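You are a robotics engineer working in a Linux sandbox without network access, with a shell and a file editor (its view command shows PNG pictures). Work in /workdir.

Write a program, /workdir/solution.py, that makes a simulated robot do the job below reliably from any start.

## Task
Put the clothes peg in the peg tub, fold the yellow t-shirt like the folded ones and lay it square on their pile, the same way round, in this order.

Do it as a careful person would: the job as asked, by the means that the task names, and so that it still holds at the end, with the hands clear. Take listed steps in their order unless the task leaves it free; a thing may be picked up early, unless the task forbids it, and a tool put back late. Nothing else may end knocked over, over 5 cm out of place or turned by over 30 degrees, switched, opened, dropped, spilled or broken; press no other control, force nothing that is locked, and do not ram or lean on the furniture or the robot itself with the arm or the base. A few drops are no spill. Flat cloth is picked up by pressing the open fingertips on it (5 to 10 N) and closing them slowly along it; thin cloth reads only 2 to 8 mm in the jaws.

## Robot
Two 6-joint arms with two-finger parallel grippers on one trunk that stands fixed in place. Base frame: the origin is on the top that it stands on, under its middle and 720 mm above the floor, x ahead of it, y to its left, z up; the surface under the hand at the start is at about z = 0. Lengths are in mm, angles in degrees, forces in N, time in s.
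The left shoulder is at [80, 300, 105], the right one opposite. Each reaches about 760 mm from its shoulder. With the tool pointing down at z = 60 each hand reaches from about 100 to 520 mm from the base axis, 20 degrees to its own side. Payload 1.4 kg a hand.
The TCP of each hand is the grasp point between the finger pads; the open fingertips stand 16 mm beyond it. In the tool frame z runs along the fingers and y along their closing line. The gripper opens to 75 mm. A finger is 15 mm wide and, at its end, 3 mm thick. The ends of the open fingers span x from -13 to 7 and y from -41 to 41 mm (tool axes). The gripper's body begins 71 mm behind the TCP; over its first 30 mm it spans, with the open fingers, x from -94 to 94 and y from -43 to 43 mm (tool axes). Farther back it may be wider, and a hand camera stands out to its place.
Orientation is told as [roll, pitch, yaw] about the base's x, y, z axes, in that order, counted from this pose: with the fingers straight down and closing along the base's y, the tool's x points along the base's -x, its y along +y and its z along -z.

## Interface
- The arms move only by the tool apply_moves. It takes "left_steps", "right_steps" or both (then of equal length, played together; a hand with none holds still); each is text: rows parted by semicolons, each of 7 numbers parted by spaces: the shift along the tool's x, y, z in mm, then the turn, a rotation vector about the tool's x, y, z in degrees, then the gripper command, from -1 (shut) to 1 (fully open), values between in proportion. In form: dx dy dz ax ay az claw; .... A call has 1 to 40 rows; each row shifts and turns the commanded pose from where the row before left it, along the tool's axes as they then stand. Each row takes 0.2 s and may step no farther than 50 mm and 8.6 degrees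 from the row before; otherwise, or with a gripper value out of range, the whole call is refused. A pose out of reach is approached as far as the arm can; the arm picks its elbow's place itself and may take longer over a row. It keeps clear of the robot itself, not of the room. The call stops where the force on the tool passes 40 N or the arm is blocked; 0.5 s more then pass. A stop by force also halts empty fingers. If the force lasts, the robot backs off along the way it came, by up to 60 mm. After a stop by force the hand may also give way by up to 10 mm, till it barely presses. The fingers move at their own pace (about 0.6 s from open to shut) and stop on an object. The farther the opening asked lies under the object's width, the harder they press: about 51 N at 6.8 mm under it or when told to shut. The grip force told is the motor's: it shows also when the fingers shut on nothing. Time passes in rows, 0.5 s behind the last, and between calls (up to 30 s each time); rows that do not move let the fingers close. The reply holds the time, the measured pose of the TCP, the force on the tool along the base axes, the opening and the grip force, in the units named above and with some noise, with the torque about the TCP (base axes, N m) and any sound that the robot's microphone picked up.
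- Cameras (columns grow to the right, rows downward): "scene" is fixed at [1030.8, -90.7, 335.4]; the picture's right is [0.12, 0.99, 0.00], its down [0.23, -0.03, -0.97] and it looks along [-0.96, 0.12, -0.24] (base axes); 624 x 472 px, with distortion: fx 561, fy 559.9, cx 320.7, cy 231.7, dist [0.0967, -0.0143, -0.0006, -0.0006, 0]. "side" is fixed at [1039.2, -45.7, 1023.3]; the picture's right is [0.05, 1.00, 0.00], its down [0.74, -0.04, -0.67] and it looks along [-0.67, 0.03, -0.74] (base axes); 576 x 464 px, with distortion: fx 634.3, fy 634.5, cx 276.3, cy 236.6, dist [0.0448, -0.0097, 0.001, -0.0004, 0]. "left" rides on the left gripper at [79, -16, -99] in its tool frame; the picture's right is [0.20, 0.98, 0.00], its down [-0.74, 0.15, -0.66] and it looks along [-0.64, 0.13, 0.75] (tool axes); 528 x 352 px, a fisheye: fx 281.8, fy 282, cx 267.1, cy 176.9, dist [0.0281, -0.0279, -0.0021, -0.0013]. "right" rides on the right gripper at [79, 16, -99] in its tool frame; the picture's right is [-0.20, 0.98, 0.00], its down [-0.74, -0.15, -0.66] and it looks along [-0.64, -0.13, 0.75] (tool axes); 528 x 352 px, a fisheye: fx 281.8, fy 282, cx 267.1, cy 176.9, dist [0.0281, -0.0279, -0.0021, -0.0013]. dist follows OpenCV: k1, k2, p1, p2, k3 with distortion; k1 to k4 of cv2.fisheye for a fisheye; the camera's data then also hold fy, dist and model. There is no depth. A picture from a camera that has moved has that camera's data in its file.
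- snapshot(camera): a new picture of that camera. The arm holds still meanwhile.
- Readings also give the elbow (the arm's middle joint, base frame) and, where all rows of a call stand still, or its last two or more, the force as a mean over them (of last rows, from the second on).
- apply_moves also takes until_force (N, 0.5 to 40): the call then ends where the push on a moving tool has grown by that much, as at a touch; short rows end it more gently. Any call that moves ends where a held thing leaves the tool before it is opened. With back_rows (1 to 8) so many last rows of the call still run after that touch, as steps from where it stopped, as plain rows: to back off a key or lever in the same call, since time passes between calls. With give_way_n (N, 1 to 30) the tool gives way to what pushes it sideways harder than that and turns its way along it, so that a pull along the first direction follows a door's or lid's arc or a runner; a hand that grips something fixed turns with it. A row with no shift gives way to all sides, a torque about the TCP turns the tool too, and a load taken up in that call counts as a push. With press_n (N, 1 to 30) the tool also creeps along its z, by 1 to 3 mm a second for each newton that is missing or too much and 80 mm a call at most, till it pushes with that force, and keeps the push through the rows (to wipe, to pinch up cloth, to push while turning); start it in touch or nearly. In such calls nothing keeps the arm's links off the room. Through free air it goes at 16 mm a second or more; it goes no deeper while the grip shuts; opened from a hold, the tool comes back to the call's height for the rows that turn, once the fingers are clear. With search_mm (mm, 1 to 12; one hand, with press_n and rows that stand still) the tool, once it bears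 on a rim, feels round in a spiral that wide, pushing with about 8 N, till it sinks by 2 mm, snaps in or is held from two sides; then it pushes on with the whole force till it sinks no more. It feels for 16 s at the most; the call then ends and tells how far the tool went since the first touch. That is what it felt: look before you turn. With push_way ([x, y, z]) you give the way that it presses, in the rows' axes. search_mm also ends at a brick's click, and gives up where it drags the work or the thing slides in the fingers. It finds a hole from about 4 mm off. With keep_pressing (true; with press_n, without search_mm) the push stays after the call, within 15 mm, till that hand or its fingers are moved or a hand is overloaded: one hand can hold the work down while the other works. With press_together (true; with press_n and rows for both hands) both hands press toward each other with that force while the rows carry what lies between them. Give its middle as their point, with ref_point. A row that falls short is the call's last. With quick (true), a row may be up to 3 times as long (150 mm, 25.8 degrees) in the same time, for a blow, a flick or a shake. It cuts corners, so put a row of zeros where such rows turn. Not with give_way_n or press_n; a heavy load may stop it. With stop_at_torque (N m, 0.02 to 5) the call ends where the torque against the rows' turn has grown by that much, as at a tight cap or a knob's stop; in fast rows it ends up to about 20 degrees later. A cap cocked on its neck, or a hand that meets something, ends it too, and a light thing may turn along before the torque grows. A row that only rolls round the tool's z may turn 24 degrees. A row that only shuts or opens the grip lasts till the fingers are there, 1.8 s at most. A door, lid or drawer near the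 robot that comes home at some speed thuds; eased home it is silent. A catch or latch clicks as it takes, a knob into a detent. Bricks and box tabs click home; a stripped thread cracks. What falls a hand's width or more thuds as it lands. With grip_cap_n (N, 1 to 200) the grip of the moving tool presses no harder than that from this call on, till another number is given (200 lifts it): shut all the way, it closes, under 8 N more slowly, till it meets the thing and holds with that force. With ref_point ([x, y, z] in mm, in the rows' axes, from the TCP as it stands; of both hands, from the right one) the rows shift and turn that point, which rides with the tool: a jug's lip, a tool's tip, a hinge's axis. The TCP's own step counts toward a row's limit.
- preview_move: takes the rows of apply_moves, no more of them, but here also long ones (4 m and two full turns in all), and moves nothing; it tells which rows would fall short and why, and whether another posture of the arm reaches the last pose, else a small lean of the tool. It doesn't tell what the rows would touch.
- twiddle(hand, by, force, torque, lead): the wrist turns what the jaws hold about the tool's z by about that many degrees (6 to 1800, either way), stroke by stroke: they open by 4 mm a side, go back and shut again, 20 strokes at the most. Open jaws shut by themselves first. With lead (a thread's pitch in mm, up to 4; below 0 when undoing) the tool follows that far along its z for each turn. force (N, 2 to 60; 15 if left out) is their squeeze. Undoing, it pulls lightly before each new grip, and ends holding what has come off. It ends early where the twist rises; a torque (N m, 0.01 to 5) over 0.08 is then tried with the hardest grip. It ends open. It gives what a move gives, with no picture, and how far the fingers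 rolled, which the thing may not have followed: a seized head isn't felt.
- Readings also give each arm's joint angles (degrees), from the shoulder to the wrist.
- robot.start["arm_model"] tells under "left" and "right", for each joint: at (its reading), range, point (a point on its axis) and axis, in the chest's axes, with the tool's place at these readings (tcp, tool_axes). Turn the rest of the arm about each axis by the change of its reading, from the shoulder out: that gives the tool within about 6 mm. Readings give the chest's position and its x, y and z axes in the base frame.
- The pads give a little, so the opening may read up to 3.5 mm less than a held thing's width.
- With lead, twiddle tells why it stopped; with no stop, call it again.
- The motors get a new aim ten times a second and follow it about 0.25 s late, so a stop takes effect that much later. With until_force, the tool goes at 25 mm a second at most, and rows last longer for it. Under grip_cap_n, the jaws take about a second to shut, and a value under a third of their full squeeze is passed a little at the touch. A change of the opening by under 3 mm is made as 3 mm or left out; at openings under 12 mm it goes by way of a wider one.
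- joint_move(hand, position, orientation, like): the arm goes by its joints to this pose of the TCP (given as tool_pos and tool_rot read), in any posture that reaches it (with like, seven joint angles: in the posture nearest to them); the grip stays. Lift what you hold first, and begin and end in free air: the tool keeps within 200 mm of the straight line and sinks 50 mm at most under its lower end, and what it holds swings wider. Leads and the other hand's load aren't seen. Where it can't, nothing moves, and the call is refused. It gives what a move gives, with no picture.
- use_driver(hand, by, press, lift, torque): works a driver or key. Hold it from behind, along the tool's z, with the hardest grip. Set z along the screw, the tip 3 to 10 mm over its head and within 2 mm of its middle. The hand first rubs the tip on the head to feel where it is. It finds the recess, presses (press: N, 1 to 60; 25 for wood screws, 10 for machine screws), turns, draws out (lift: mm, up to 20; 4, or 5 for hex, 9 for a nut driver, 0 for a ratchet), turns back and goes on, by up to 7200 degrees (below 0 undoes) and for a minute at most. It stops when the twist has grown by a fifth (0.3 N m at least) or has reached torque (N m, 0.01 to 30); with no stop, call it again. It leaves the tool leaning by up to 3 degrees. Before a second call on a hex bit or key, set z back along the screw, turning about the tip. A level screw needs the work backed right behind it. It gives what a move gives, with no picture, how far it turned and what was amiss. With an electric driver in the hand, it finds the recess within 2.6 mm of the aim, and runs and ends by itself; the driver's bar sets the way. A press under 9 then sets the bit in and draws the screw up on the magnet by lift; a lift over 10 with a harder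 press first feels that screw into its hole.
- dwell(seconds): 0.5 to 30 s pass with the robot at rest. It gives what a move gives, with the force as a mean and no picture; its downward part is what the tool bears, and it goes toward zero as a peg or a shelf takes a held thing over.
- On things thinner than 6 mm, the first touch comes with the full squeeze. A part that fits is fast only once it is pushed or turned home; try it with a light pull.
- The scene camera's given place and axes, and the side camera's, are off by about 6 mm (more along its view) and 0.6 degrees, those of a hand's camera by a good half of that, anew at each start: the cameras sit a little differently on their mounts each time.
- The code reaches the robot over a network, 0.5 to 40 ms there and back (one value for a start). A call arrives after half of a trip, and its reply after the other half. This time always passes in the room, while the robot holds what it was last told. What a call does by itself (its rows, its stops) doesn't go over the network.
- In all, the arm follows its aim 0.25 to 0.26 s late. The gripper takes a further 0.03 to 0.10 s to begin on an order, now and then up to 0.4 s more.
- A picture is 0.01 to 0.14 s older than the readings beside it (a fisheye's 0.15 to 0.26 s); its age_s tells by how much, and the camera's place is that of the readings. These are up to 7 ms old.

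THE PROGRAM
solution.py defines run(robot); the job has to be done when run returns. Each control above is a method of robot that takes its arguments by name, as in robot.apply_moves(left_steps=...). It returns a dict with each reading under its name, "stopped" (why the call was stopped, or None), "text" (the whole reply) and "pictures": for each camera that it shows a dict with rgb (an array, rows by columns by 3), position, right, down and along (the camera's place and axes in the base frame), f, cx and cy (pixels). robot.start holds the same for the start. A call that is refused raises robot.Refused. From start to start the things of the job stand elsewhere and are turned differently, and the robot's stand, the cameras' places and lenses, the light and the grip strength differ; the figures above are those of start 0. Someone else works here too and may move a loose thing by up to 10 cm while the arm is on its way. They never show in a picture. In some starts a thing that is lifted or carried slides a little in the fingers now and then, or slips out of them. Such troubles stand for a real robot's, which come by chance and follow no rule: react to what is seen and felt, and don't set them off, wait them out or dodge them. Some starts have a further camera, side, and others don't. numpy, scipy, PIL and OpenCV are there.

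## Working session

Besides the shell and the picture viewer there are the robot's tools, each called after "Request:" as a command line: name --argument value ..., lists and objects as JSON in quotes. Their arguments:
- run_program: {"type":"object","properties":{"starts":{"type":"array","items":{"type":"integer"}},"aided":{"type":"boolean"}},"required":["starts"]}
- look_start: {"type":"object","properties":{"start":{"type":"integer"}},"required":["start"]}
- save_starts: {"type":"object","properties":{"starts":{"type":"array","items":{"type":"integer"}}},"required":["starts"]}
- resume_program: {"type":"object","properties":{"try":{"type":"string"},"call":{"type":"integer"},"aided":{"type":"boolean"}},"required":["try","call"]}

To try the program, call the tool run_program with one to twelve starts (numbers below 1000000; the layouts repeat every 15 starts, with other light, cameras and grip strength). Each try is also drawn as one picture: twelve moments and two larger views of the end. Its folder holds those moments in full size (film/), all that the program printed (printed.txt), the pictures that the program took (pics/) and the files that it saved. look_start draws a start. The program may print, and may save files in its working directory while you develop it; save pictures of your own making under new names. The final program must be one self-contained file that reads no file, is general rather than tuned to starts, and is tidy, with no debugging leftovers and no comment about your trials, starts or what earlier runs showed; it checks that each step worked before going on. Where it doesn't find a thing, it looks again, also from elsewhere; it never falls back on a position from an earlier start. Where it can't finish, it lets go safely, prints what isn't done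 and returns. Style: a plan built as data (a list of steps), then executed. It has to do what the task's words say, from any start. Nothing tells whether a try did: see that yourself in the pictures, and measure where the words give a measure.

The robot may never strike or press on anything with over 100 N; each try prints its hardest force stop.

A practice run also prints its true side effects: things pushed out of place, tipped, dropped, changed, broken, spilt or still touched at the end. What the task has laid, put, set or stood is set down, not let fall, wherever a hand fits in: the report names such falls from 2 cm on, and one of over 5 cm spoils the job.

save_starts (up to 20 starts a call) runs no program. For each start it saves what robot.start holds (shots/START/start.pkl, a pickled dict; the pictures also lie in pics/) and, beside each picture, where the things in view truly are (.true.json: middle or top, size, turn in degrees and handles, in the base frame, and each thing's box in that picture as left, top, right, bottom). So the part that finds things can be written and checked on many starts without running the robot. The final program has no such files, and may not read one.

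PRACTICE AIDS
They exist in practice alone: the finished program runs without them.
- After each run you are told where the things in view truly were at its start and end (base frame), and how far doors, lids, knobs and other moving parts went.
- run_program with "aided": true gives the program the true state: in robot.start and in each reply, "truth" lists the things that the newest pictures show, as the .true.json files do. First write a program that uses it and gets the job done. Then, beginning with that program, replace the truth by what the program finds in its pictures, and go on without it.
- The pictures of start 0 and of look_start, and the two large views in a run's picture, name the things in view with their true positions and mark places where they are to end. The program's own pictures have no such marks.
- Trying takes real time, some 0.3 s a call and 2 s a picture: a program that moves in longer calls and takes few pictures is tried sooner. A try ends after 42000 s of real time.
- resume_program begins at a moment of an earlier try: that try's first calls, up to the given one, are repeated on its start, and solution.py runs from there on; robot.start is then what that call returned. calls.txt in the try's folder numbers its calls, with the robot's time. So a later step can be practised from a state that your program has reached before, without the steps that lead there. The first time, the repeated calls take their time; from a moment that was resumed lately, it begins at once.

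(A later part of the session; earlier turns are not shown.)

View /workdir/view/a.png

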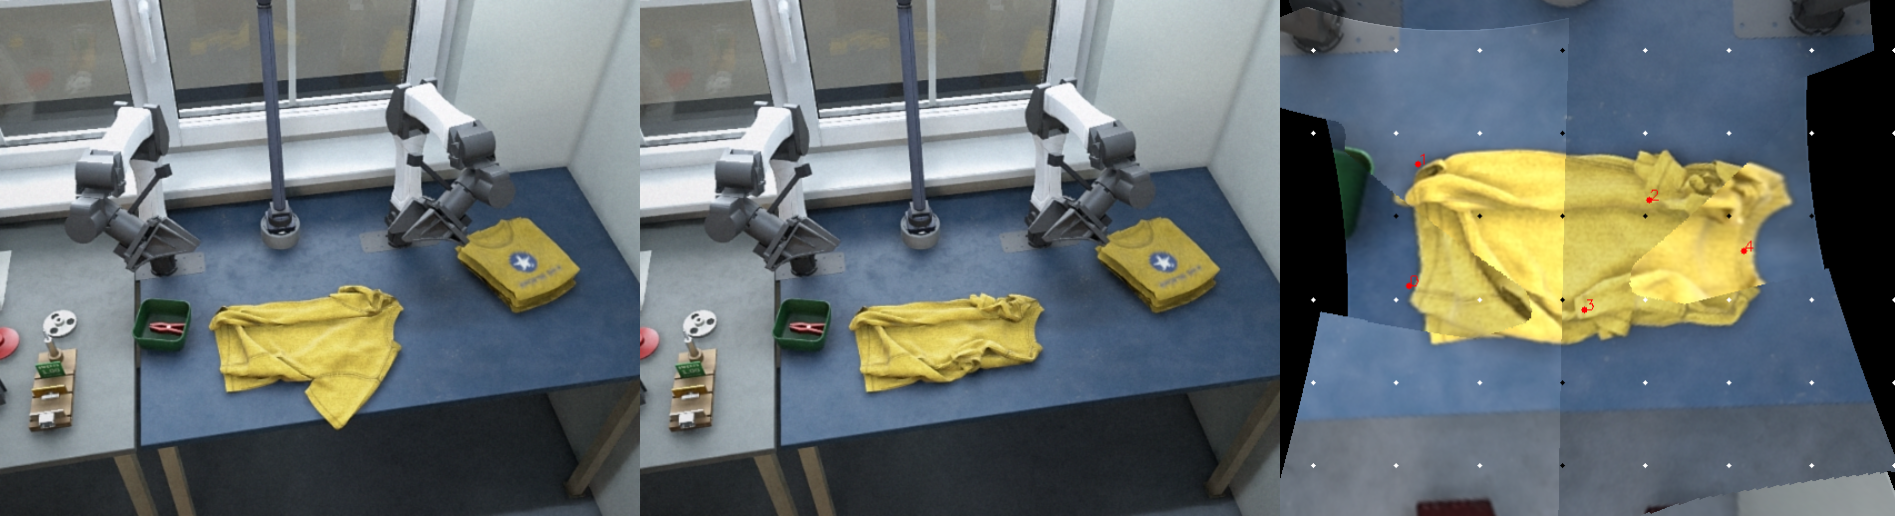

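```bash
cd /workdir; ls runs | tail -4; ls runs/023_start12; grep -a '^\[12[17]' runs/023_start12/log.txt | sed 's/ T \[.*//' | grep -ao '|l .*'; sed -n '/def pinch2/,$p' dev/e11.py
```

```text
020_start12
021_start12
022_start12
023_start12
calls.txt
film
film.png
log.txt
pics
printed.txt
rec.pkl
solution.py
state_118_sleeves.pkl
top_117_strip.png
|l [409,-85,139]e[-11,50,101] h-3 t34 lv-11.0 F[0,0,2] op39.6/0 |r [257,-156,100]e[7,-6,62] h-5 t3 lv3.3 F[1,0,0] op39.6/0
|l [410,-88,132]e[-10,47,128] h-3 t34 lv-10.2 F[-1,2,-1] op0.0/44 |r [257,-157,98]e[7,-7,94] h-5 t3 lv3.3 F[0,0,1] op0.0/44
def pinch2(job,grabs,opening=30,force=8,z=0,n=2,**opt):
    hands=job.hands
    W=lambda f:{h:f(h,np.array(xy[:2]),hd) for h,(xy,hd) in grabs.items()}
    hands.move(W(lambda h,xy,hd:[Way((*xy,z+110),hd,0,opening),Way((*xy,z+35),hd)]),rest=1,**FAST)
    hands.move(W(lambda h,xy,hd:[Way((*xy,z+12),hd)]),fine=True)
    hands.move(W(lambda h,xy,hd:[Way((*xy,z+3),hd,press=force-1,rows=2),Way((*xy,z+1),hd,press=force,opening=0)]),fine=True,touching=True,**opt)
    for i in range(n): hands.move(W(lambda h,xy,hd:[Way((*xy,z+1+(i+1)%2),hd,press=force)]),fine=True,touching=True)
def sleeves(job):
    hands=job.hands; h='left'
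    pinch2(job,{h:((515,75),-50)})
    hands.move({h:[Way((490,75,50),-60),Way((440,75,75),-70),Way((390,75,55),-70),Way((360,75,18),-70)]},speed=150); release(job,[h])
    pinch2(job,{h:((218,150),-90)},z=5)
    hands.move({h:[Way((235,145,50),-90),Way((300,130,25),-90)]},speed=150); release(job,[h]); look(job,'strip')
def half(job):
    hands=job.hands
    pinch2(job,{'left':((420,-135),-10),'right':((250,-150),0)},opening=40,z=3)
    P=lambda y,z,t:(Way((420,y+15,z),-10),Way((250,y,z),25*t,t*25))
    both(job,[P(-120,60,0),P(-10,140,.7),P(80,110,1.3),P(165,30,1.6)],speed=150); snap(hands,'side')
    release(job); look(job,'half')
```

```bash
cd /workdir; ls; ls dev dev/src; wc -l dev/src/*.py dev/*.py; cat dev/src/a_geo.py
```

```text
dev
pics
runs
shots
solution.py
start0
view
dev:
ba1.py
ba2.py
cam.py
chk1.py
dbg.py
e1.py
e10.py
e11.py
e2.py
e3.py
e4.py
e5.py
e6.py
e7.py
e8.py
e9.py
fit1.py
fit2.py
harness.py
kin.py
lib0.py
lib1.py
lib2.py
lib3.py
lib4.py
looks.py
mk.py
mont.py
off.py
poses.py
poses2.py
pv.py
show.py
src
t_ik.py

dev/src:
a_geo.py
b_hands.py
c_calib.py
d_vision.py
   243 dev/src/a_geo.py
   170 dev/src/b_hands.py
   125 dev/src/c_calib.py
    63 dev/src/d_vision.py
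    56 dev/ba1.py
    55 dev/ba2.py
    21 dev/cam.py
    27 dev/chk1.py
    50 dev/dbg.py
    13 dev/e1.py
    21 dev/e10.py
   155 dev/e11.py
    23 dev/e2.py
    10 dev/e3.py
    10 dev/e4.py
    20 dev/e5.py
    18 dev/e6.py
    23 dev/e7.py
    20 dev/e8.py
    18 dev/e9.py
    45 dev/fit1.py
    31 dev/fit2.py
    27 dev/harness.py
    42 dev/kin.py
    97 dev/lib0.py
   127 dev/lib1.py
   148 dev/lib2.py
    40 dev/lib3.py
    13 dev/lib4.py
    27 dev/looks.py
    12 dev/mk.py
    12 dev/mont.py
    21 dev/off.py
    38 dev/poses.py
    41 dev/poses2.py
    14 dev/pv.py
    18 dev/show.py
    15 dev/t_ik.py
  1909 total
"""Put the clothes peg in its tub, then fold the yellow t-shirt and lay it on the pile."""
import re
from dataclasses import dataclass, replace

import cv2
import numpy as np
from scipy import ndimage, optimize
from scipy.spatial import cKDTree
from scipy.spatial.transform import Rotation

HANDS = ("left", "right")
DOWN = np.diag([-1.0, 1.0, -1.0])  # tool axes with the fingers down, closing along y
TIP = np.array([-3.0, 0.0, 16.0])  # middle of the fingertips in the tool frame
OPEN = 75.0
BEHIND = -70.0  # the elbows stay ahead of this
MARGIN = 3.0  # degrees that the joints keep from their limits


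class Trouble(Exception):
    """A step did not work."""


# ---------------------------------------------------------------- geometry

def unit(degrees):
    return np.array([np.cos(np.radians(degrees)), np.sin(np.radians(degrees))])


def bearing(v):
    return float(np.degrees(np.arctan2(v[1], v[0])))


def wrap(degrees, period=360.0):
    return (degrees + period / 2) % period - period / 2


def norm(v):
    return float(np.linalg.norm(v))


def turn(axis, degrees):
    return Rotation.from_rotvec(np.radians(degrees) * np.asarray(axis, float)).as_matrix()


def turn_z(degrees):
    return turn([0, 0, 1], degrees)


def rotation_vector(matrix):
    return Rotation.from_matrix(matrix).as_rotvec()


def cross_matrix(v):
    return np.cross(np.eye(3), np.asarray(v)[..., None, :])


def at_height(xy, z):
    return np.array([xy[0], xy[1], z], float)


def tool_axes(heading, tilt=0.0):
    """Fingers that lean toward `heading` by `tilt`; their closing line stays level."""
    return turn_z(heading) @ turn([0, -1, 0], tilt) @ DOWN


class Picture:
    """A picture with its camera's place, axes and lens."""

    def __init__(self, data):
        self.rgb = np.asarray(data["rgb"])
        self.position = np.array(data["position"], float)
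        self.axes = np.array([data["right"], data["down"], data["along"]], float)
        self.focal = np.array([data["f"], data.get("fy", data["f"])])
        self.centre = np.array([data["cx"], data["cy"]])
        self.dist = np.r_[data.get("dist", []), np.zeros(5)][:4]

    def correct(self, error):
        self.position = self.position + error[:3]
        self.axes = self.axes @ Rotation.from_rotvec(error[3:]).as_matrix().T

    def stretch(self, angle):
        return 1 + np.polyval(np.r_[self.dist[::-1], 0], angle * angle)

    def project(self, points):
        d = (np.asarray(points, float) - self.position) @ self.axes.T
        radius = np.hypot(d[..., 0], d[..., 1]) + 1e-9
        angle = np.arctan2(radius, d[..., 2])
        pixels = d[..., :2] * (angle * self.stretch(angle) / radius)[..., None] * self.focal + self.centre
        pixels[angle > 1.08] = -100
        return pixels

    def rays(self, pixels):
        xy = (np.asarray(pixels, float) - self.centre) / self.focal
        radius = angle = np.linalg.norm(xy, axis=-1) + 1e-9
        for _ in range(8):
            angle = radius / self.stretch(angle)
        local = np.concatenate([xy * (np.sin(angle) / radius)[..., None], np.cos(angle)[..., None]], -1)
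        return local @ self.axes

    def on_level(self, pixels, z):
        rays = self.rays(pixels)
        return (self.position + rays * ((z - self.position[2]) / rays[..., 2:]))[..., :2]


# ---------------------------------------------------------------- the arms

class Arm:
    """Kinematics of one arm, and the error between its readings and its true pose."""

    # Spread of the errors: joint zeros, joint sag, base shift and lean, camera mount.
    SPREAD = np.r_[0.025, 0.012, 0.015, 0.04, 0.04, 0.04, 0.001, 0.001, 0.004, 0.006,
                   1.5, 1.5, 2.0, 0.005, 0.01, 4.0, 4.0, 4.0, 0.004, 0.004, 0.004]
    STIFFNESS = 1000 * np.array([100, 100, 100, 28, 15, 15])  # N mm per radian
    USUAL = np.r_[np.zeros(6), 0.001, 0.0, 0.006, 0.012, np.zeros(11)]

    def __init__(self, model, chest):
        used = [i for i, axis in enumerate(model["axis"]) if norm(axis) > 0.5]
        self.used = used
        self.at = np.array(model["at"])[used]
        self.range = np.array(model["range"])[used]
        self.points = np.array(model["point"])[used] + chest
        self.axes = np.array([np.array(model["axis"][i]) / norm(model["axis"][i]) for i in used])
        self.tcp = np.array(model["tcp"]) + chest
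        self.tool = Rotation.from_matrix(np.array(model["tool_axes"]).T).as_matrix()
        self.base = self.points[0, :2]
        self.sign = np.sign(self.axes[0, 2])
        shoulder, elbow, wrist, swivel, roll = self.points[1:]
        centre = roll + self.axes[5] * ((swivel - roll) @ self.axes[5])
        self.shoulder = np.array([norm(shoulder[:2] - self.base), shoulder[2]])
        self.links = norm(elbow - shoulder), norm(wrist - elbow), norm(centre - wrist)
        self.crook = np.degrees(np.arccos((wrist - elbow)[2] / self.links[1])) - self.at[1] - self.at[2]
        self.hand = self.tool.T @ (self.tcp - centre)
        self.errors = self.USUAL.copy()

    def azimuth(self, xy):
        return bearing(np.asarray(xy)[:2] - self.base)

    def radius(self, xy):
        return norm(np.asarray(xy)[:2] - self.base)

    def forward(self, joints):
        """TCP, tool axes, joint points and joint axes at these readings."""
        rotation, shift, points, axes = np.eye(3), np.zeros(3), [], []
        for point, axis, angle in zip(self.points, self.axes, np.asarray(joints) - self.at):
            points.append(rotation @ point + shift)
            axes.append(rotation @ axis)
            step = turn(axis, angle)
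            shift = rotation @ (point - step @ point) + shift
            rotation = rotation @ step
        return rotation @ self.tcp + shift, rotation @ self.tool, np.array(points), np.array(axes)

    def inverse(self, tcp, tool):
        """Joint readings for poses, and by how many degrees they keep in range and the elbow off the wall behind."""
        centre = tcp - tool @ self.hand - at_height(self.base, 0)
        azimuth = np.arctan2(centre[..., 1], centre[..., 0])
        cos, sin = np.cos(azimuth)[..., None], np.sin(azimuth)[..., None]
        out, left, up = tool[..., 0, :] * cos + tool[..., 1, :] * sin, tool[..., 1, :] * cos - tool[..., 0, :] * sin, tool[..., 2, :]
        pitch = np.arctan2(out[..., 2], up[..., 2]) % (2 * np.pi)
        level = out * np.cos(pitch)[..., None] - up * np.sin(pitch)[..., None]
        roll = np.arctan2(-level[..., 1], level[..., 0])
        upper, fore, wrist = self.links
        reach = np.hypot(centre[..., 0], centre[..., 1]) - wrist * np.sin(pitch) - self.shoulder[0]
        rise = centre[..., 2] - wrist * np.cos(pitch) - self.shoulder[1]
        cosine = (reach ** 2 + rise ** 2 - upper ** 2 - fore ** 2) / (2 * upper * fore)
        bend = np.arccos(np.clip(cosine, -1, 1))
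        lift = np.arctan2(reach, rise) - np.arctan2(fore * np.sin(bend), upper + fore * np.cos(bend))
        elbow = self.base[0] + (self.shoulder[0] + upper * np.sin(lift)) * np.cos(azimuth)
        joints = np.stack([self.sign * azimuth, lift, bend, pitch - lift - bend,
                           -self.sign * np.arcsin(np.clip(left[..., 2], -1, 1)), self.sign * roll], -1)
        joints = np.degrees(joints) + [0, 0, -self.crook, self.crook, 90, 0]
        margin = np.minimum(joints - self.range[:, 0], self.range[:, 1] - joints).min(-1)
        return joints, np.min([margin, 200 * (0.995 - cosine), (elbow - BEHIND) / 4, 115 - np.degrees(abs(azimuth))], 0)

    def yielding(self, joints, point, force):
        """How far the soft joints let a point on the tool shift and turn under a force."""
        _, _, points, axes = self.forward(joints)
        shifts = np.cross(axes, point - points)
        angles = shifts @ force / self.STIFFNESS
        return np.r_[angles @ shifts, angles @ axes]

    def error_basis(self, joints, point, camera):
        """How each error shifts and turns a point that rides on the tool."""
        tcp, tool, points, axes = self.forward(joints)
        by_joint = np.vstack([np.cross(axes, point - points).T, axes.T])
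        parts = [(points[1] + points[2]) / 2, (points[2] + points[3]) / 2, *points[3:], tcp - 90 * tool[:, 2]]
        weights = np.array([10, 7, 3.5, 3.5, 3.5, 6]) / 1000
        torques = [sum(w * np.cross(part - points[j], [0, 0, -1]) @ axes[j]
                       for w, part, link in zip(weights, parts, (1, 2, 2, 3, 4, 5)) if link >= j)
                   for j in range(1, 5)]
        by_base = np.block([[np.eye(3), -cross_matrix(point - at_height(self.base, 0))], [np.zeros((3, 3)), np.eye(3)]])
        by_mount = np.kron(np.eye(2), tool) * camera
        return np.hstack([by_joint, by_joint[:, 1:5] * (np.array(torques) - [5, 5, 0.5, 0]), by_base[:, :5], by_mount])

    def error(self, joints, point, camera=False):
        return self.error_basis(joints, point, camera) @ self.errors

    def true_pose(self, tcp, tool):
        error = self.error(self.inverse(tcp, tool)[0], tcp)
        return tcp + error[:3], Rotation.from_rotvec(error[3:]).as_matrix() @ tool

    def read_pose(self, tcp, tool):
        """What the readings show when the tool truly has this pose."""
        pose = tcp, tool
        for _ in range(2):
            error = self.error(self.inverse(*pose)[0], pose[0])
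            pose = tcp - error[:3], Rotation.from_rotvec(-error[3:]).as_matrix() @ tool
        return pose

    def within_reach(self, tcp, tool):
        """The pose, leaned and if need be shifted outward or inward no more than the joints ask for."""
        if self.inverse(tcp, tool)[1] > MARGIN:
            return tcp, tool
        outward = at_height(unit(self.azimuth(tcp)), 0)
        leans = np.r_[-60:120:2.0]
        tools = Rotation.from_rotvec(np.radians(leans)[:, None] * np.cross(outward, [0, 0, 1])).as_matrix() @ tool
        for shifts in np.zeros(1), np.r_[-150:250:5.0]:
            places = tcp + shifts[:, None, None] * outward
            margins = self.inverse(places, np.broadcast_to(tools, (len(shifts), *tools.shape)))[1]
            cost = np.abs(leans) + 5 * np.abs(shifts)[:, None] + 1000 * np.maximum(MARGIN - margins, 0)
            if margins.max() > MARGIN:
                break
        shift, lean = np.unravel_index(cost.argmin(), cost.shape)
        return places[shift, 0], tools[lean]

    def least_tilt(self, tip, heading, tilt):
        """The tilt nearest above the given one that reaches a place with the closing line level, or None."""
        tilts = tilt + np.r_[0:46:2.0]
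        tools = turn_z(heading) @ Rotation.from_rotvec(np.radians(tilts)[:, None] * [0, -1, 0]).as_matrix() @ DOWN
        fine = self.inverse(tip - tools @ TIP, tools)[1] > MARGIN + 2
        return tilts[fine][0] if fine.any() else None

    def blend(self, start, end, share):
        """A pose part of the way along a straight line, turned as the wrist can follow."""
        def split(tcp, tool):
            local = turn_z(-self.azimuth(tcp)) @ tool
            axis = np.cross([0, 0, -1], local[:, 2])
            swing = axis * np.arctan2(norm(axis), -local[2, 2]) / (norm(axis) + 1e-12)
            rest = Rotation.from_rotvec(-swing).as_matrix() @ local @ DOWN
            return np.r_[swing, bearing(rest[:, 0])]
        tcp = start[0] + (end[0] - start[0]) * share
        mix = split(*start) * (1 - share) + split(*end) * share
        tool = turn_z(self.azimuth(tcp)) @ Rotation.from_rotvec(mix[:3]).as_matrix() @ turn_z(mix[3]) @ DOWN
        return self.within_reach(tcp, tool)
```

```bash
cd /workdir; cat dev/src/b_hands.py dev/src/c_calib.py dev/src/d_vision.py
```

```text
@dataclass
class Way:
    """A waypoint: where the fingertips truly are to be, or else joint readings."""
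    tip: object = None
    heading: float = None  # None: away from the arm's base
    tilt: float = 0.0
    opening: float = None
    joints: object = None
    press: float = 0.0  # N, downward
    rows: int = 1


class Hands:
    """Moves both hands through waypoints and takes pictures with their cameras."""

    def __init__(self, robot):
        self.robot = robot
        self.reading = dict(robot.start)
        chest = np.array(robot.start["chest position"])
        self.arms = {h: Arm(robot.start["arm_model"][h], chest) for h in HANDS}
        self.command = {h: self.read(h) for h in HANDS}
        self.settled = {h: 1 for h in HANDS}
        self.lag = {h: np.zeros(6) for h in HANDS}
        self.aperture = {h: OPEN for h in HANDS}

    def read(self, hand):
        angles = Rotation.from_euler("xyz", self.reading[hand + "_tool_rot"], degrees=True)
        return np.array(self.reading[hand + "_tool_pos"], float), angles.as_matrix() @ DOWN

    def joints(self, hand):
        return np.array(self.reading[hand + "_joint angles"])[self.arms[hand].used]

    def pose(self, hand):
        return self.arms[hand].true_pose(*self.read(hand))

    def tip(self, hand):
        tcp, tool = self.pose(hand)
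        return tcp + tool @ TIP

    def heading(self, hand):
        """The heading of the closing line, counted from the arm's azimuth so as not to wrap."""
        tcp, tool = self.pose(hand)
        azimuth = self.arms[hand].azimuth(tcp)
        return azimuth + wrap(bearing(tool[:, 1]) - 90 - azimuth)

    def opening(self, hand):
        return self.reading[hand + "_opening"]

    def target(self, hand, way, fine):
        """The pose to command for a waypoint."""
        arm = self.arms[hand]
        if way.joints is not None:
            return arm.forward(way.joints)[:2]
        tip = np.array(way.tip, float)
        heading = arm.azimuth(tip) if way.heading is None else way.heading
        tool = tool_axes(heading, arm.least_tilt(tip, heading, way.tilt) or way.tilt)
        tcp, leaned = arm.within_reach(tip - tool @ TIP, tool)
        tcp, tool = arm.read_pose(tcp + (tool - leaned) @ TIP, leaned)
        extra = self.lag[hand] * fine
        if way.press:
            joints = arm.inverse(tcp, tool)[0]
            give = arm.yielding(joints, tip, [0, 0, -way.press])
            extra = extra + np.r_[give[:3] + np.cross(give[3:], tcp - tip), give[3:]]
        return arm.within_reach(tcp + extra[:3], Rotation.from_rotvec(extra[3:]).as_matrix() @ tool)

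    def stretch(self, hand, start, end, way, count):
        """The rows that lead from one pose to the next."""
        arm = self.arms[hand]
        first, last = arm.inverse(*start)[0], arm.inverse(*end)[0]
        poses = [arm.blend(start, end, share) if way.joints is None else arm.forward(first + (last - first) * share)
                 for share in np.arange(1, count) / count]
        poses = [start, *poses, end]
        return np.array([np.r_[a[1].T @ (b[0] - a[0]), np.degrees(rotation_vector(a[1].T @ b[1]))]
                         for a, b in zip(poses, poses[1:])])

    def move(self, ways, speed=230.0, rest=0, fine=False, touching=False, **options):
        """Plays the waypoints of one or both hands together; tells whether they got through.

        With `fine` the hands also make up for the lag that their last free move left."""
        for _ in range(4):
            rows, marks = self.rows(ways, speed, fine, options.get("quick"))
            for hand in ways:
                rows[hand] += [[0.0] * 6 + [self.aperture[hand]]] * rest
            ended = self.play(rows, options)
            for hand in ways:
                self.take_stock(hand, ended is None, fine or touching, touching)
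            if ended is None:
                return True
            done = int(np.searchsorted(marks, ended, "right"))
            if self.reading["stopped"] or done == len(marks):
                return not self.reading["stopped"]
            ways = {hand: listed[done:] for hand, listed in ways.items()}
        return False

    def rows(self, ways, speed, fine, quick):
        """Each hand's rows for the waypoints, and the number of the row that ends each waypoint."""
        limits = (148.0, 25.5) if quick else (49.5, 8.5)
        rows, counts = {h: [] for h in ways}, []
        for together in zip(*ways.values()):
            ends, count = {}, max(way.rows for way in together)
            for hand, way in zip(ways, together):
                ends[hand] = self.command[hand]
                if way.tip is not None or way.joints is not None:
                    ends[hand] = self.target(hand, way, fine)
                count = max(count, int(np.ceil(norm(ends[hand][0] - self.command[hand][0]) / (speed * 0.2))))
            for _ in range(12):
                steps = {h: self.stretch(h, self.command[h], ends[h], way, count) for h, way in zip(ways, together)}
                excess = max((np.linalg.norm(s.reshape(-1, 2, 3), axis=2) / limits).max() for s in steps.values())
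                if excess <= 1:
                    break
                count = max(count + 1, int(count * min(excess, 3)))
            counts.append(count)
            for hand, way in zip(ways, together):
                before = self.aperture[hand]
                self.aperture[hand] = before if way.opening is None else way.opening
                openings = np.linspace(before, self.aperture[hand], count + 1)[1:]
                rows[hand] += np.c_[steps[hand], openings if way.rows > 1 else [openings[-1]] * count].tolist()
                self.command[hand] = ends[hand]
        return rows, np.cumsum(counts)

    def play(self, rows, options):
        """Sends the rows; gives the number of the row that ended them early, if one did."""
        for first in range(0, max(map(len, rows.values())), 40):
            steps = {hand + "_steps": "; ".join(
                " ".join(f"{v:.3f}" for v in [*row[:6], -1 if row[6] < 11 else 2 * row[6] / OPEN - 1])
                for row in listed[first:first + 40]) for hand, listed in rows.items()}
            self.reading = self.robot.apply_moves(**steps, **options)
            short = re.search(r"out of reach.*?rows? (\d+)", self.reading["text"])
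            if short or self.reading["stopped"]:
                return first + (int(short[1]) if short else 0)
        return None

    def take_stock(self, hand, through, biased, touching):
        """Keeps track of the commanded pose, which the robot doesn't tell, and of the hand's lag behind it."""
        tcp, tool = self.read(hand)
        if not through:
            self.command[hand], self.settled[hand], self.lag[hand] = (tcp, tool), 1, np.zeros(6)
            return
        command_tcp, command_tool = self.command[hand]
        lag = np.r_[command_tcp - tcp, rotation_vector(command_tool @ tool.T)]
        if not biased:
            self.settled[hand] += 1
            drift = lag / self.settled[hand]
            self.command[hand] = command_tcp - drift[:3], Rotation.from_rotvec(-drift[3:]).as_matrix() @ command_tool
            lag = lag - drift
        if not touching:
            self.lag[hand] = lag

    def picture(self, hand):
        """A picture of a hand's camera, with the camera where it truly is."""
        picture = Picture(self.robot.snapshot(camera=hand)["pictures"][hand])
        picture.joints, picture.hand = self.joints(hand), hand
        picture.correct(self.arms[hand].error(picture.joints, picture.position, camera=True))
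        picture.free = clear_of_fingers(picture, *self.pose(hand), self.opening(hand))
        return picture


def clear_of_fingers(picture, tcp, tool, opening):
    """The pixels that the camera's own gripper doesn't hide."""
    finger = np.array([[8, 0, 16], [-13, 0, 16], [8, 4, 16], [-13, 4, 16], [9, 22, -66], [-30, -4, -58], [-30, 22, -66]])
    parts = [(finger + [0, opening / 2, 0]) * [1, side, 1] for side in (1, -1)]
    hidden = np.zeros(picture.rgb.shape[:2], np.uint8)
    for part in parts:
        pixels = picture.project(tcp + part @ tool.T)
        cv2.fillConvexPoly(hidden, cv2.convexHull(np.int32(pixels[pixels[:, 0] > -50])), 1)
    height, width = hidden.shape
    hidden[int(0.83 * height):, int(0.15 * width):int(0.85 * width)] = 1
    return cv2.dilate(hidden, cv2.getStructuringElement(cv2.MORPH_ELLIPSE, (17, 17))) == 0


# ---------------------------------------------------------------- self-calibration

def features(picture):
    grey = cv2.createCLAHE(3, (6, 6)).apply(cv2.cvtColor(picture.rgb, cv2.COLOR_RGB2GRAY))
    free = cv2.erode(np.uint8(picture.free), np.ones((21, 21)))
    points, looks = cv2.SIFT_create(1800, contrastThreshold=0.015, enable_precise_upscale=True).detectAndCompute(grey, free)
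    pixels = np.array([point.pt for point in points])
    return pixels, np.sqrt(looks / looks.sum(1, keepdims=True)), picture.rays(pixels)


def matches(first, second, baseline):
    """Index pairs of the features that two pictures share."""
    likeness = first[1] @ second[1].T
    planes = np.cross(baseline, first[2])
    planes /= np.linalg.norm(planes, axis=1, keepdims=True)
    likeness[np.abs(np.float32(planes) @ np.float32(second[2]).T) > 0.18] = 0
    i, j, back = np.arange(len(likeness)), likeness.argmax(1), likeness.argmax(0)
    best = likeness[i, j]
    likeness[i, j] = 0
    good = (back[j] == i) & (best > 0.85) & (1 - best < 0.64 * (1 - likeness.max(1)))
    i, j = i[good], j[good]
    if len(i) < 12:
        return []
    ahead = Rotation.align_vectors([[0, 0, 1]], [first[2][i].mean(0) + second[2][j].mean(0)])[0]
    a, b = ahead.apply(first[2][i]), ahead.apply(second[2][j])
    good = (a[:, 2] > 0.3) & (b[:, 2] > 0.3)
    if good.sum() < 12:
        return []
    a, b = a[good, :2] / a[good, 2:], b[good, :2] / b[good, 2:]
    fits = cv2.findEssentialMat(a, b, np.eye(3), cv2.RANSAC, 0.999, 0.005, 300)[1]
    if fits is None or fits.sum() < 12 or fits.mean() < 0.4:
        return []
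    return list(zip(i[good][fits[:, 0] > 0], j[good][fits[:, 0] > 0]))


def sightings(pictures):
    """For each sighting of a spot seen more than once: its picture, spot, ray and whether it looks like the table."""
    found = [features(picture) for picture in pictures]
    parent = {}

    def root(key):
        while parent.setdefault(key, key) != key:
            key = parent[key]
        return key

    for a in range(len(pictures)):
        for b in range(a):
            for i, j in matches(found[a], found[b], pictures[b].position - pictures[a].position):
                parent[root((a, i))] = root((b, j))
    spots = {}
    for key in list(parent):
        spots.setdefault(root(key), []).append(key)
    spots = [spot for spot in spots.values() if len({view for view, _ in spot}) == len(spot)]
    if len(spots) < 100:
        raise Trouble("the hand cameras see too little to check the arms")
    tops = [table_coloured(picture.rgb) for picture in pictures]
    rows = [(view, index, found[view][2][i], tops[view][tuple(np.int32(found[view][0][i][::-1]))])
            for index, spot in enumerate(spots) for view, i in spot]
    return [np.array(column) for column in zip(*rows)]


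def calibrate(arms, pictures):
    """Bundle adjustment: finds the arms' errors from the pictures and puts the pictures' poses right."""
    view, spot, rays, blue = sightings(pictures)
    views, spots, size = len(pictures), spot.max() + 1, len(Arm.SPREAD)
    basis = np.zeros((views, 6, 2, size))
    for index, picture in enumerate(pictures):
        basis[index, :, HANDS.index(picture.hand)] = arms[picture.hand].error_basis(picture.joints, picture.position, True)
    basis = basis.reshape(6 * views, -1)
    gain = basis * np.tile(Arm.SPREAD, 2) ** 2
    prior = np.linalg.inv(gain @ basis.T + np.diag(np.tile([0.6] * 3 + [0.002] * 3, views) ** 2))
    origins = np.array([picture.position for picture in pictures])
    errors = np.zeros((views, 6))
    blue = np.bincount(spot, blue) > 0.7 * np.bincount(spot)
    on_table = np.zeros(spots, bool)

    def summed(index, count, values):
        total = np.zeros((count, *values.shape[1:]))
        np.add.at(total, index, values)
        return total

    for step in range(40):
        seen = Rotation.from_rotvec(errors[view, 3:]).apply(rays)
        eyes = (origins + errors[:, :3])[view]
        if step in (0, 6, 12):
            across = np.eye(3) - seen[:, :, None] * seen[:, None]
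            pull = np.einsum("nij,nj->ni", across, eyes) + 0.002 * (eyes + 900 * seen)
            points = np.linalg.solve(summed(spot, spots, across + 0.002 * np.eye(3)), summed(spot, spots, pull)[..., None])[..., 0]
        if step in (15, 20, 25, 30):
            on_table = blue & (np.abs(points[:, 2]) < (30 if step == 15 else 8)) & (np.abs(points[:, 1]) < 350)
        depth = np.linalg.norm(points[spot] - eyes, axis=1)
        toward = (points[spot] - eyes) / depth[:, None]
        miss = toward - seen
        off = np.linalg.norm(miss, axis=1)
        weight = (off < 0.012 if step > 20 else 1) / (1 + (off / max(0.003, 0.06 * 0.8 ** step)) ** 2) / 0.002 ** 2
        by_point = (np.eye(3) - toward[:, :, None] * toward[:, None]) / depth[:, None, None]
        slopes = np.concatenate([-by_point, cross_matrix(seen), by_point], 2)
        normal = np.einsum("n,nki,nkj->nij", weight, slopes, slopes)
        push = -np.einsum("n,nki,nk->ni", weight, slopes, miss)
        point_normal, point_push = summed(spot, spots, normal[:, 6:, 6:]), summed(spot, spots, push[:, 6:])
        point_normal += np.eye(3) / (0.3 * np.bincount(spot, depth) / np.bincount(spot))[:, None, None] ** 2
        level = on_table / (1 + (points[:, 2] / 4) ** 2)
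        point_normal[:, 2, 2] += level
        point_push[:, 2] -= level * points[:, 2]
        coupling = np.zeros((views, 6, spots, 3))
        coupling[view, :, spot] = normal[:, :6, 6:]
        coupling = coupling.reshape(6 * views, spots, 3)
        loose = np.linalg.inv(point_normal)
        passed = (coupling.transpose(1, 0, 2) @ loose).transpose(1, 0, 2).reshape(6 * views, -1)
        system = prior - passed @ coupling.reshape(6 * views, -1).T
        for index, block in enumerate(summed(view, views, normal[:, :6, :6])):
            system[6 * index:6 * index + 6, 6 * index:6 * index + 6] += block
        change = np.linalg.solve(system, summed(view, views, push[:, :6]).ravel() - prior @ errors.ravel()
                                 - passed @ point_push.ravel())
        points += np.einsum("nij,nj->ni", loose, point_push - np.einsum("inj,i->nj", coupling, change))
        errors += change.reshape(views, 6)
    if np.mean(off < 0.006) < 0.5:
        raise Trouble("the hand cameras' pictures don't fit together")
    for hand, found in zip(HANDS, (gain.T @ prior @ errors.ravel()).reshape(2, size)):
        arms[hand].errors = arms[hand].errors + found
    for picture, error in zip(pictures, errors):
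        picture.correct(error)
    return np.mean(off < 0.006), on_table.sum(), np.bincount(view, off < 0.006)


# ---------------------------------------------------------------- seeing the table

CELL = 2.0
CORNER = np.array([-80.0, -760.0])
GRID = np.stack(np.meshgrid(np.arange(380), np.arange(800), indexing="ij"), -1) * CELL + CORNER


def to_cells(xy):
    return (np.asarray(xy) - CORNER) / CELL


def sample(grid_values, xy):
    cells = np.moveaxis(to_cells(xy), -1, 0)
    return ndimage.map_coordinates(np.float32(grid_values), cells.reshape(2, -1), order=1, mode="nearest").reshape(cells.shape[1:])


def channels(rgb):
    return np.moveaxis(cv2.GaussianBlur(np.float32(rgb), (0, 0), 0.7), -1, 0)


def yellowness(rgb):
    red, green, blue = channels(rgb)
    return (np.minimum(red, green) - blue) / (np.maximum(red, green) + blue + 20)


def redness(rgb):
    red, green, blue = channels(rgb)
    return (red - np.maximum(green, blue)) / (red + np.maximum(green, blue) + 20)


def greenness(rgb):
    red, green, blue = channels(rgb)
    return (green - np.maximum(red, blue)) / (green + np.maximum(red, blue) + 20)


def blueness(rgb):
    red, _, blue = channels(rgb)
    return (blue - red) / (blue + red + 20)


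def table_coloured(rgb):
    return blueness(rgb) > 0.14


def from_above(picture, values, z=0.0, steepest=0.5):
    """A picture's values laid on a level, and where that level is in view."""
    points = np.dstack([GRID, np.full(GRID.shape[:2], z)])
    pixels = np.float32(picture.project(points))
    seen = cv2.remap(np.float32(picture.free), pixels, None, cv2.INTER_LINEAR) > 0.99
    seen &= (picture.position[2] - z) > steepest * np.linalg.norm(points - picture.position, axis=-1)
    return cv2.remap(values, pixels, None, cv2.INTER_LINEAR), seen


def yellow_from_above(pictures, z=3.0):
    """Where yellow cloth lies: some picture shows it and none shows the bare table. Also where nothing is known."""
    yellow, bare = np.zeros((2, *GRID.shape[:2]), bool)
    for picture in pictures:
        colour, seen = from_above(picture, np.dstack([yellowness(picture.rgb), blueness(picture.rgb)]), z)
        yellow |= seen & (colour[..., 0] > 0.13)
        bare |= seen & (colour[..., 0] <= 0.13) & (ndimage.maximum_filter(colour[..., 1], 7) > 0.14)
    return yellow & ~bare, ~yellow & ~bare
```

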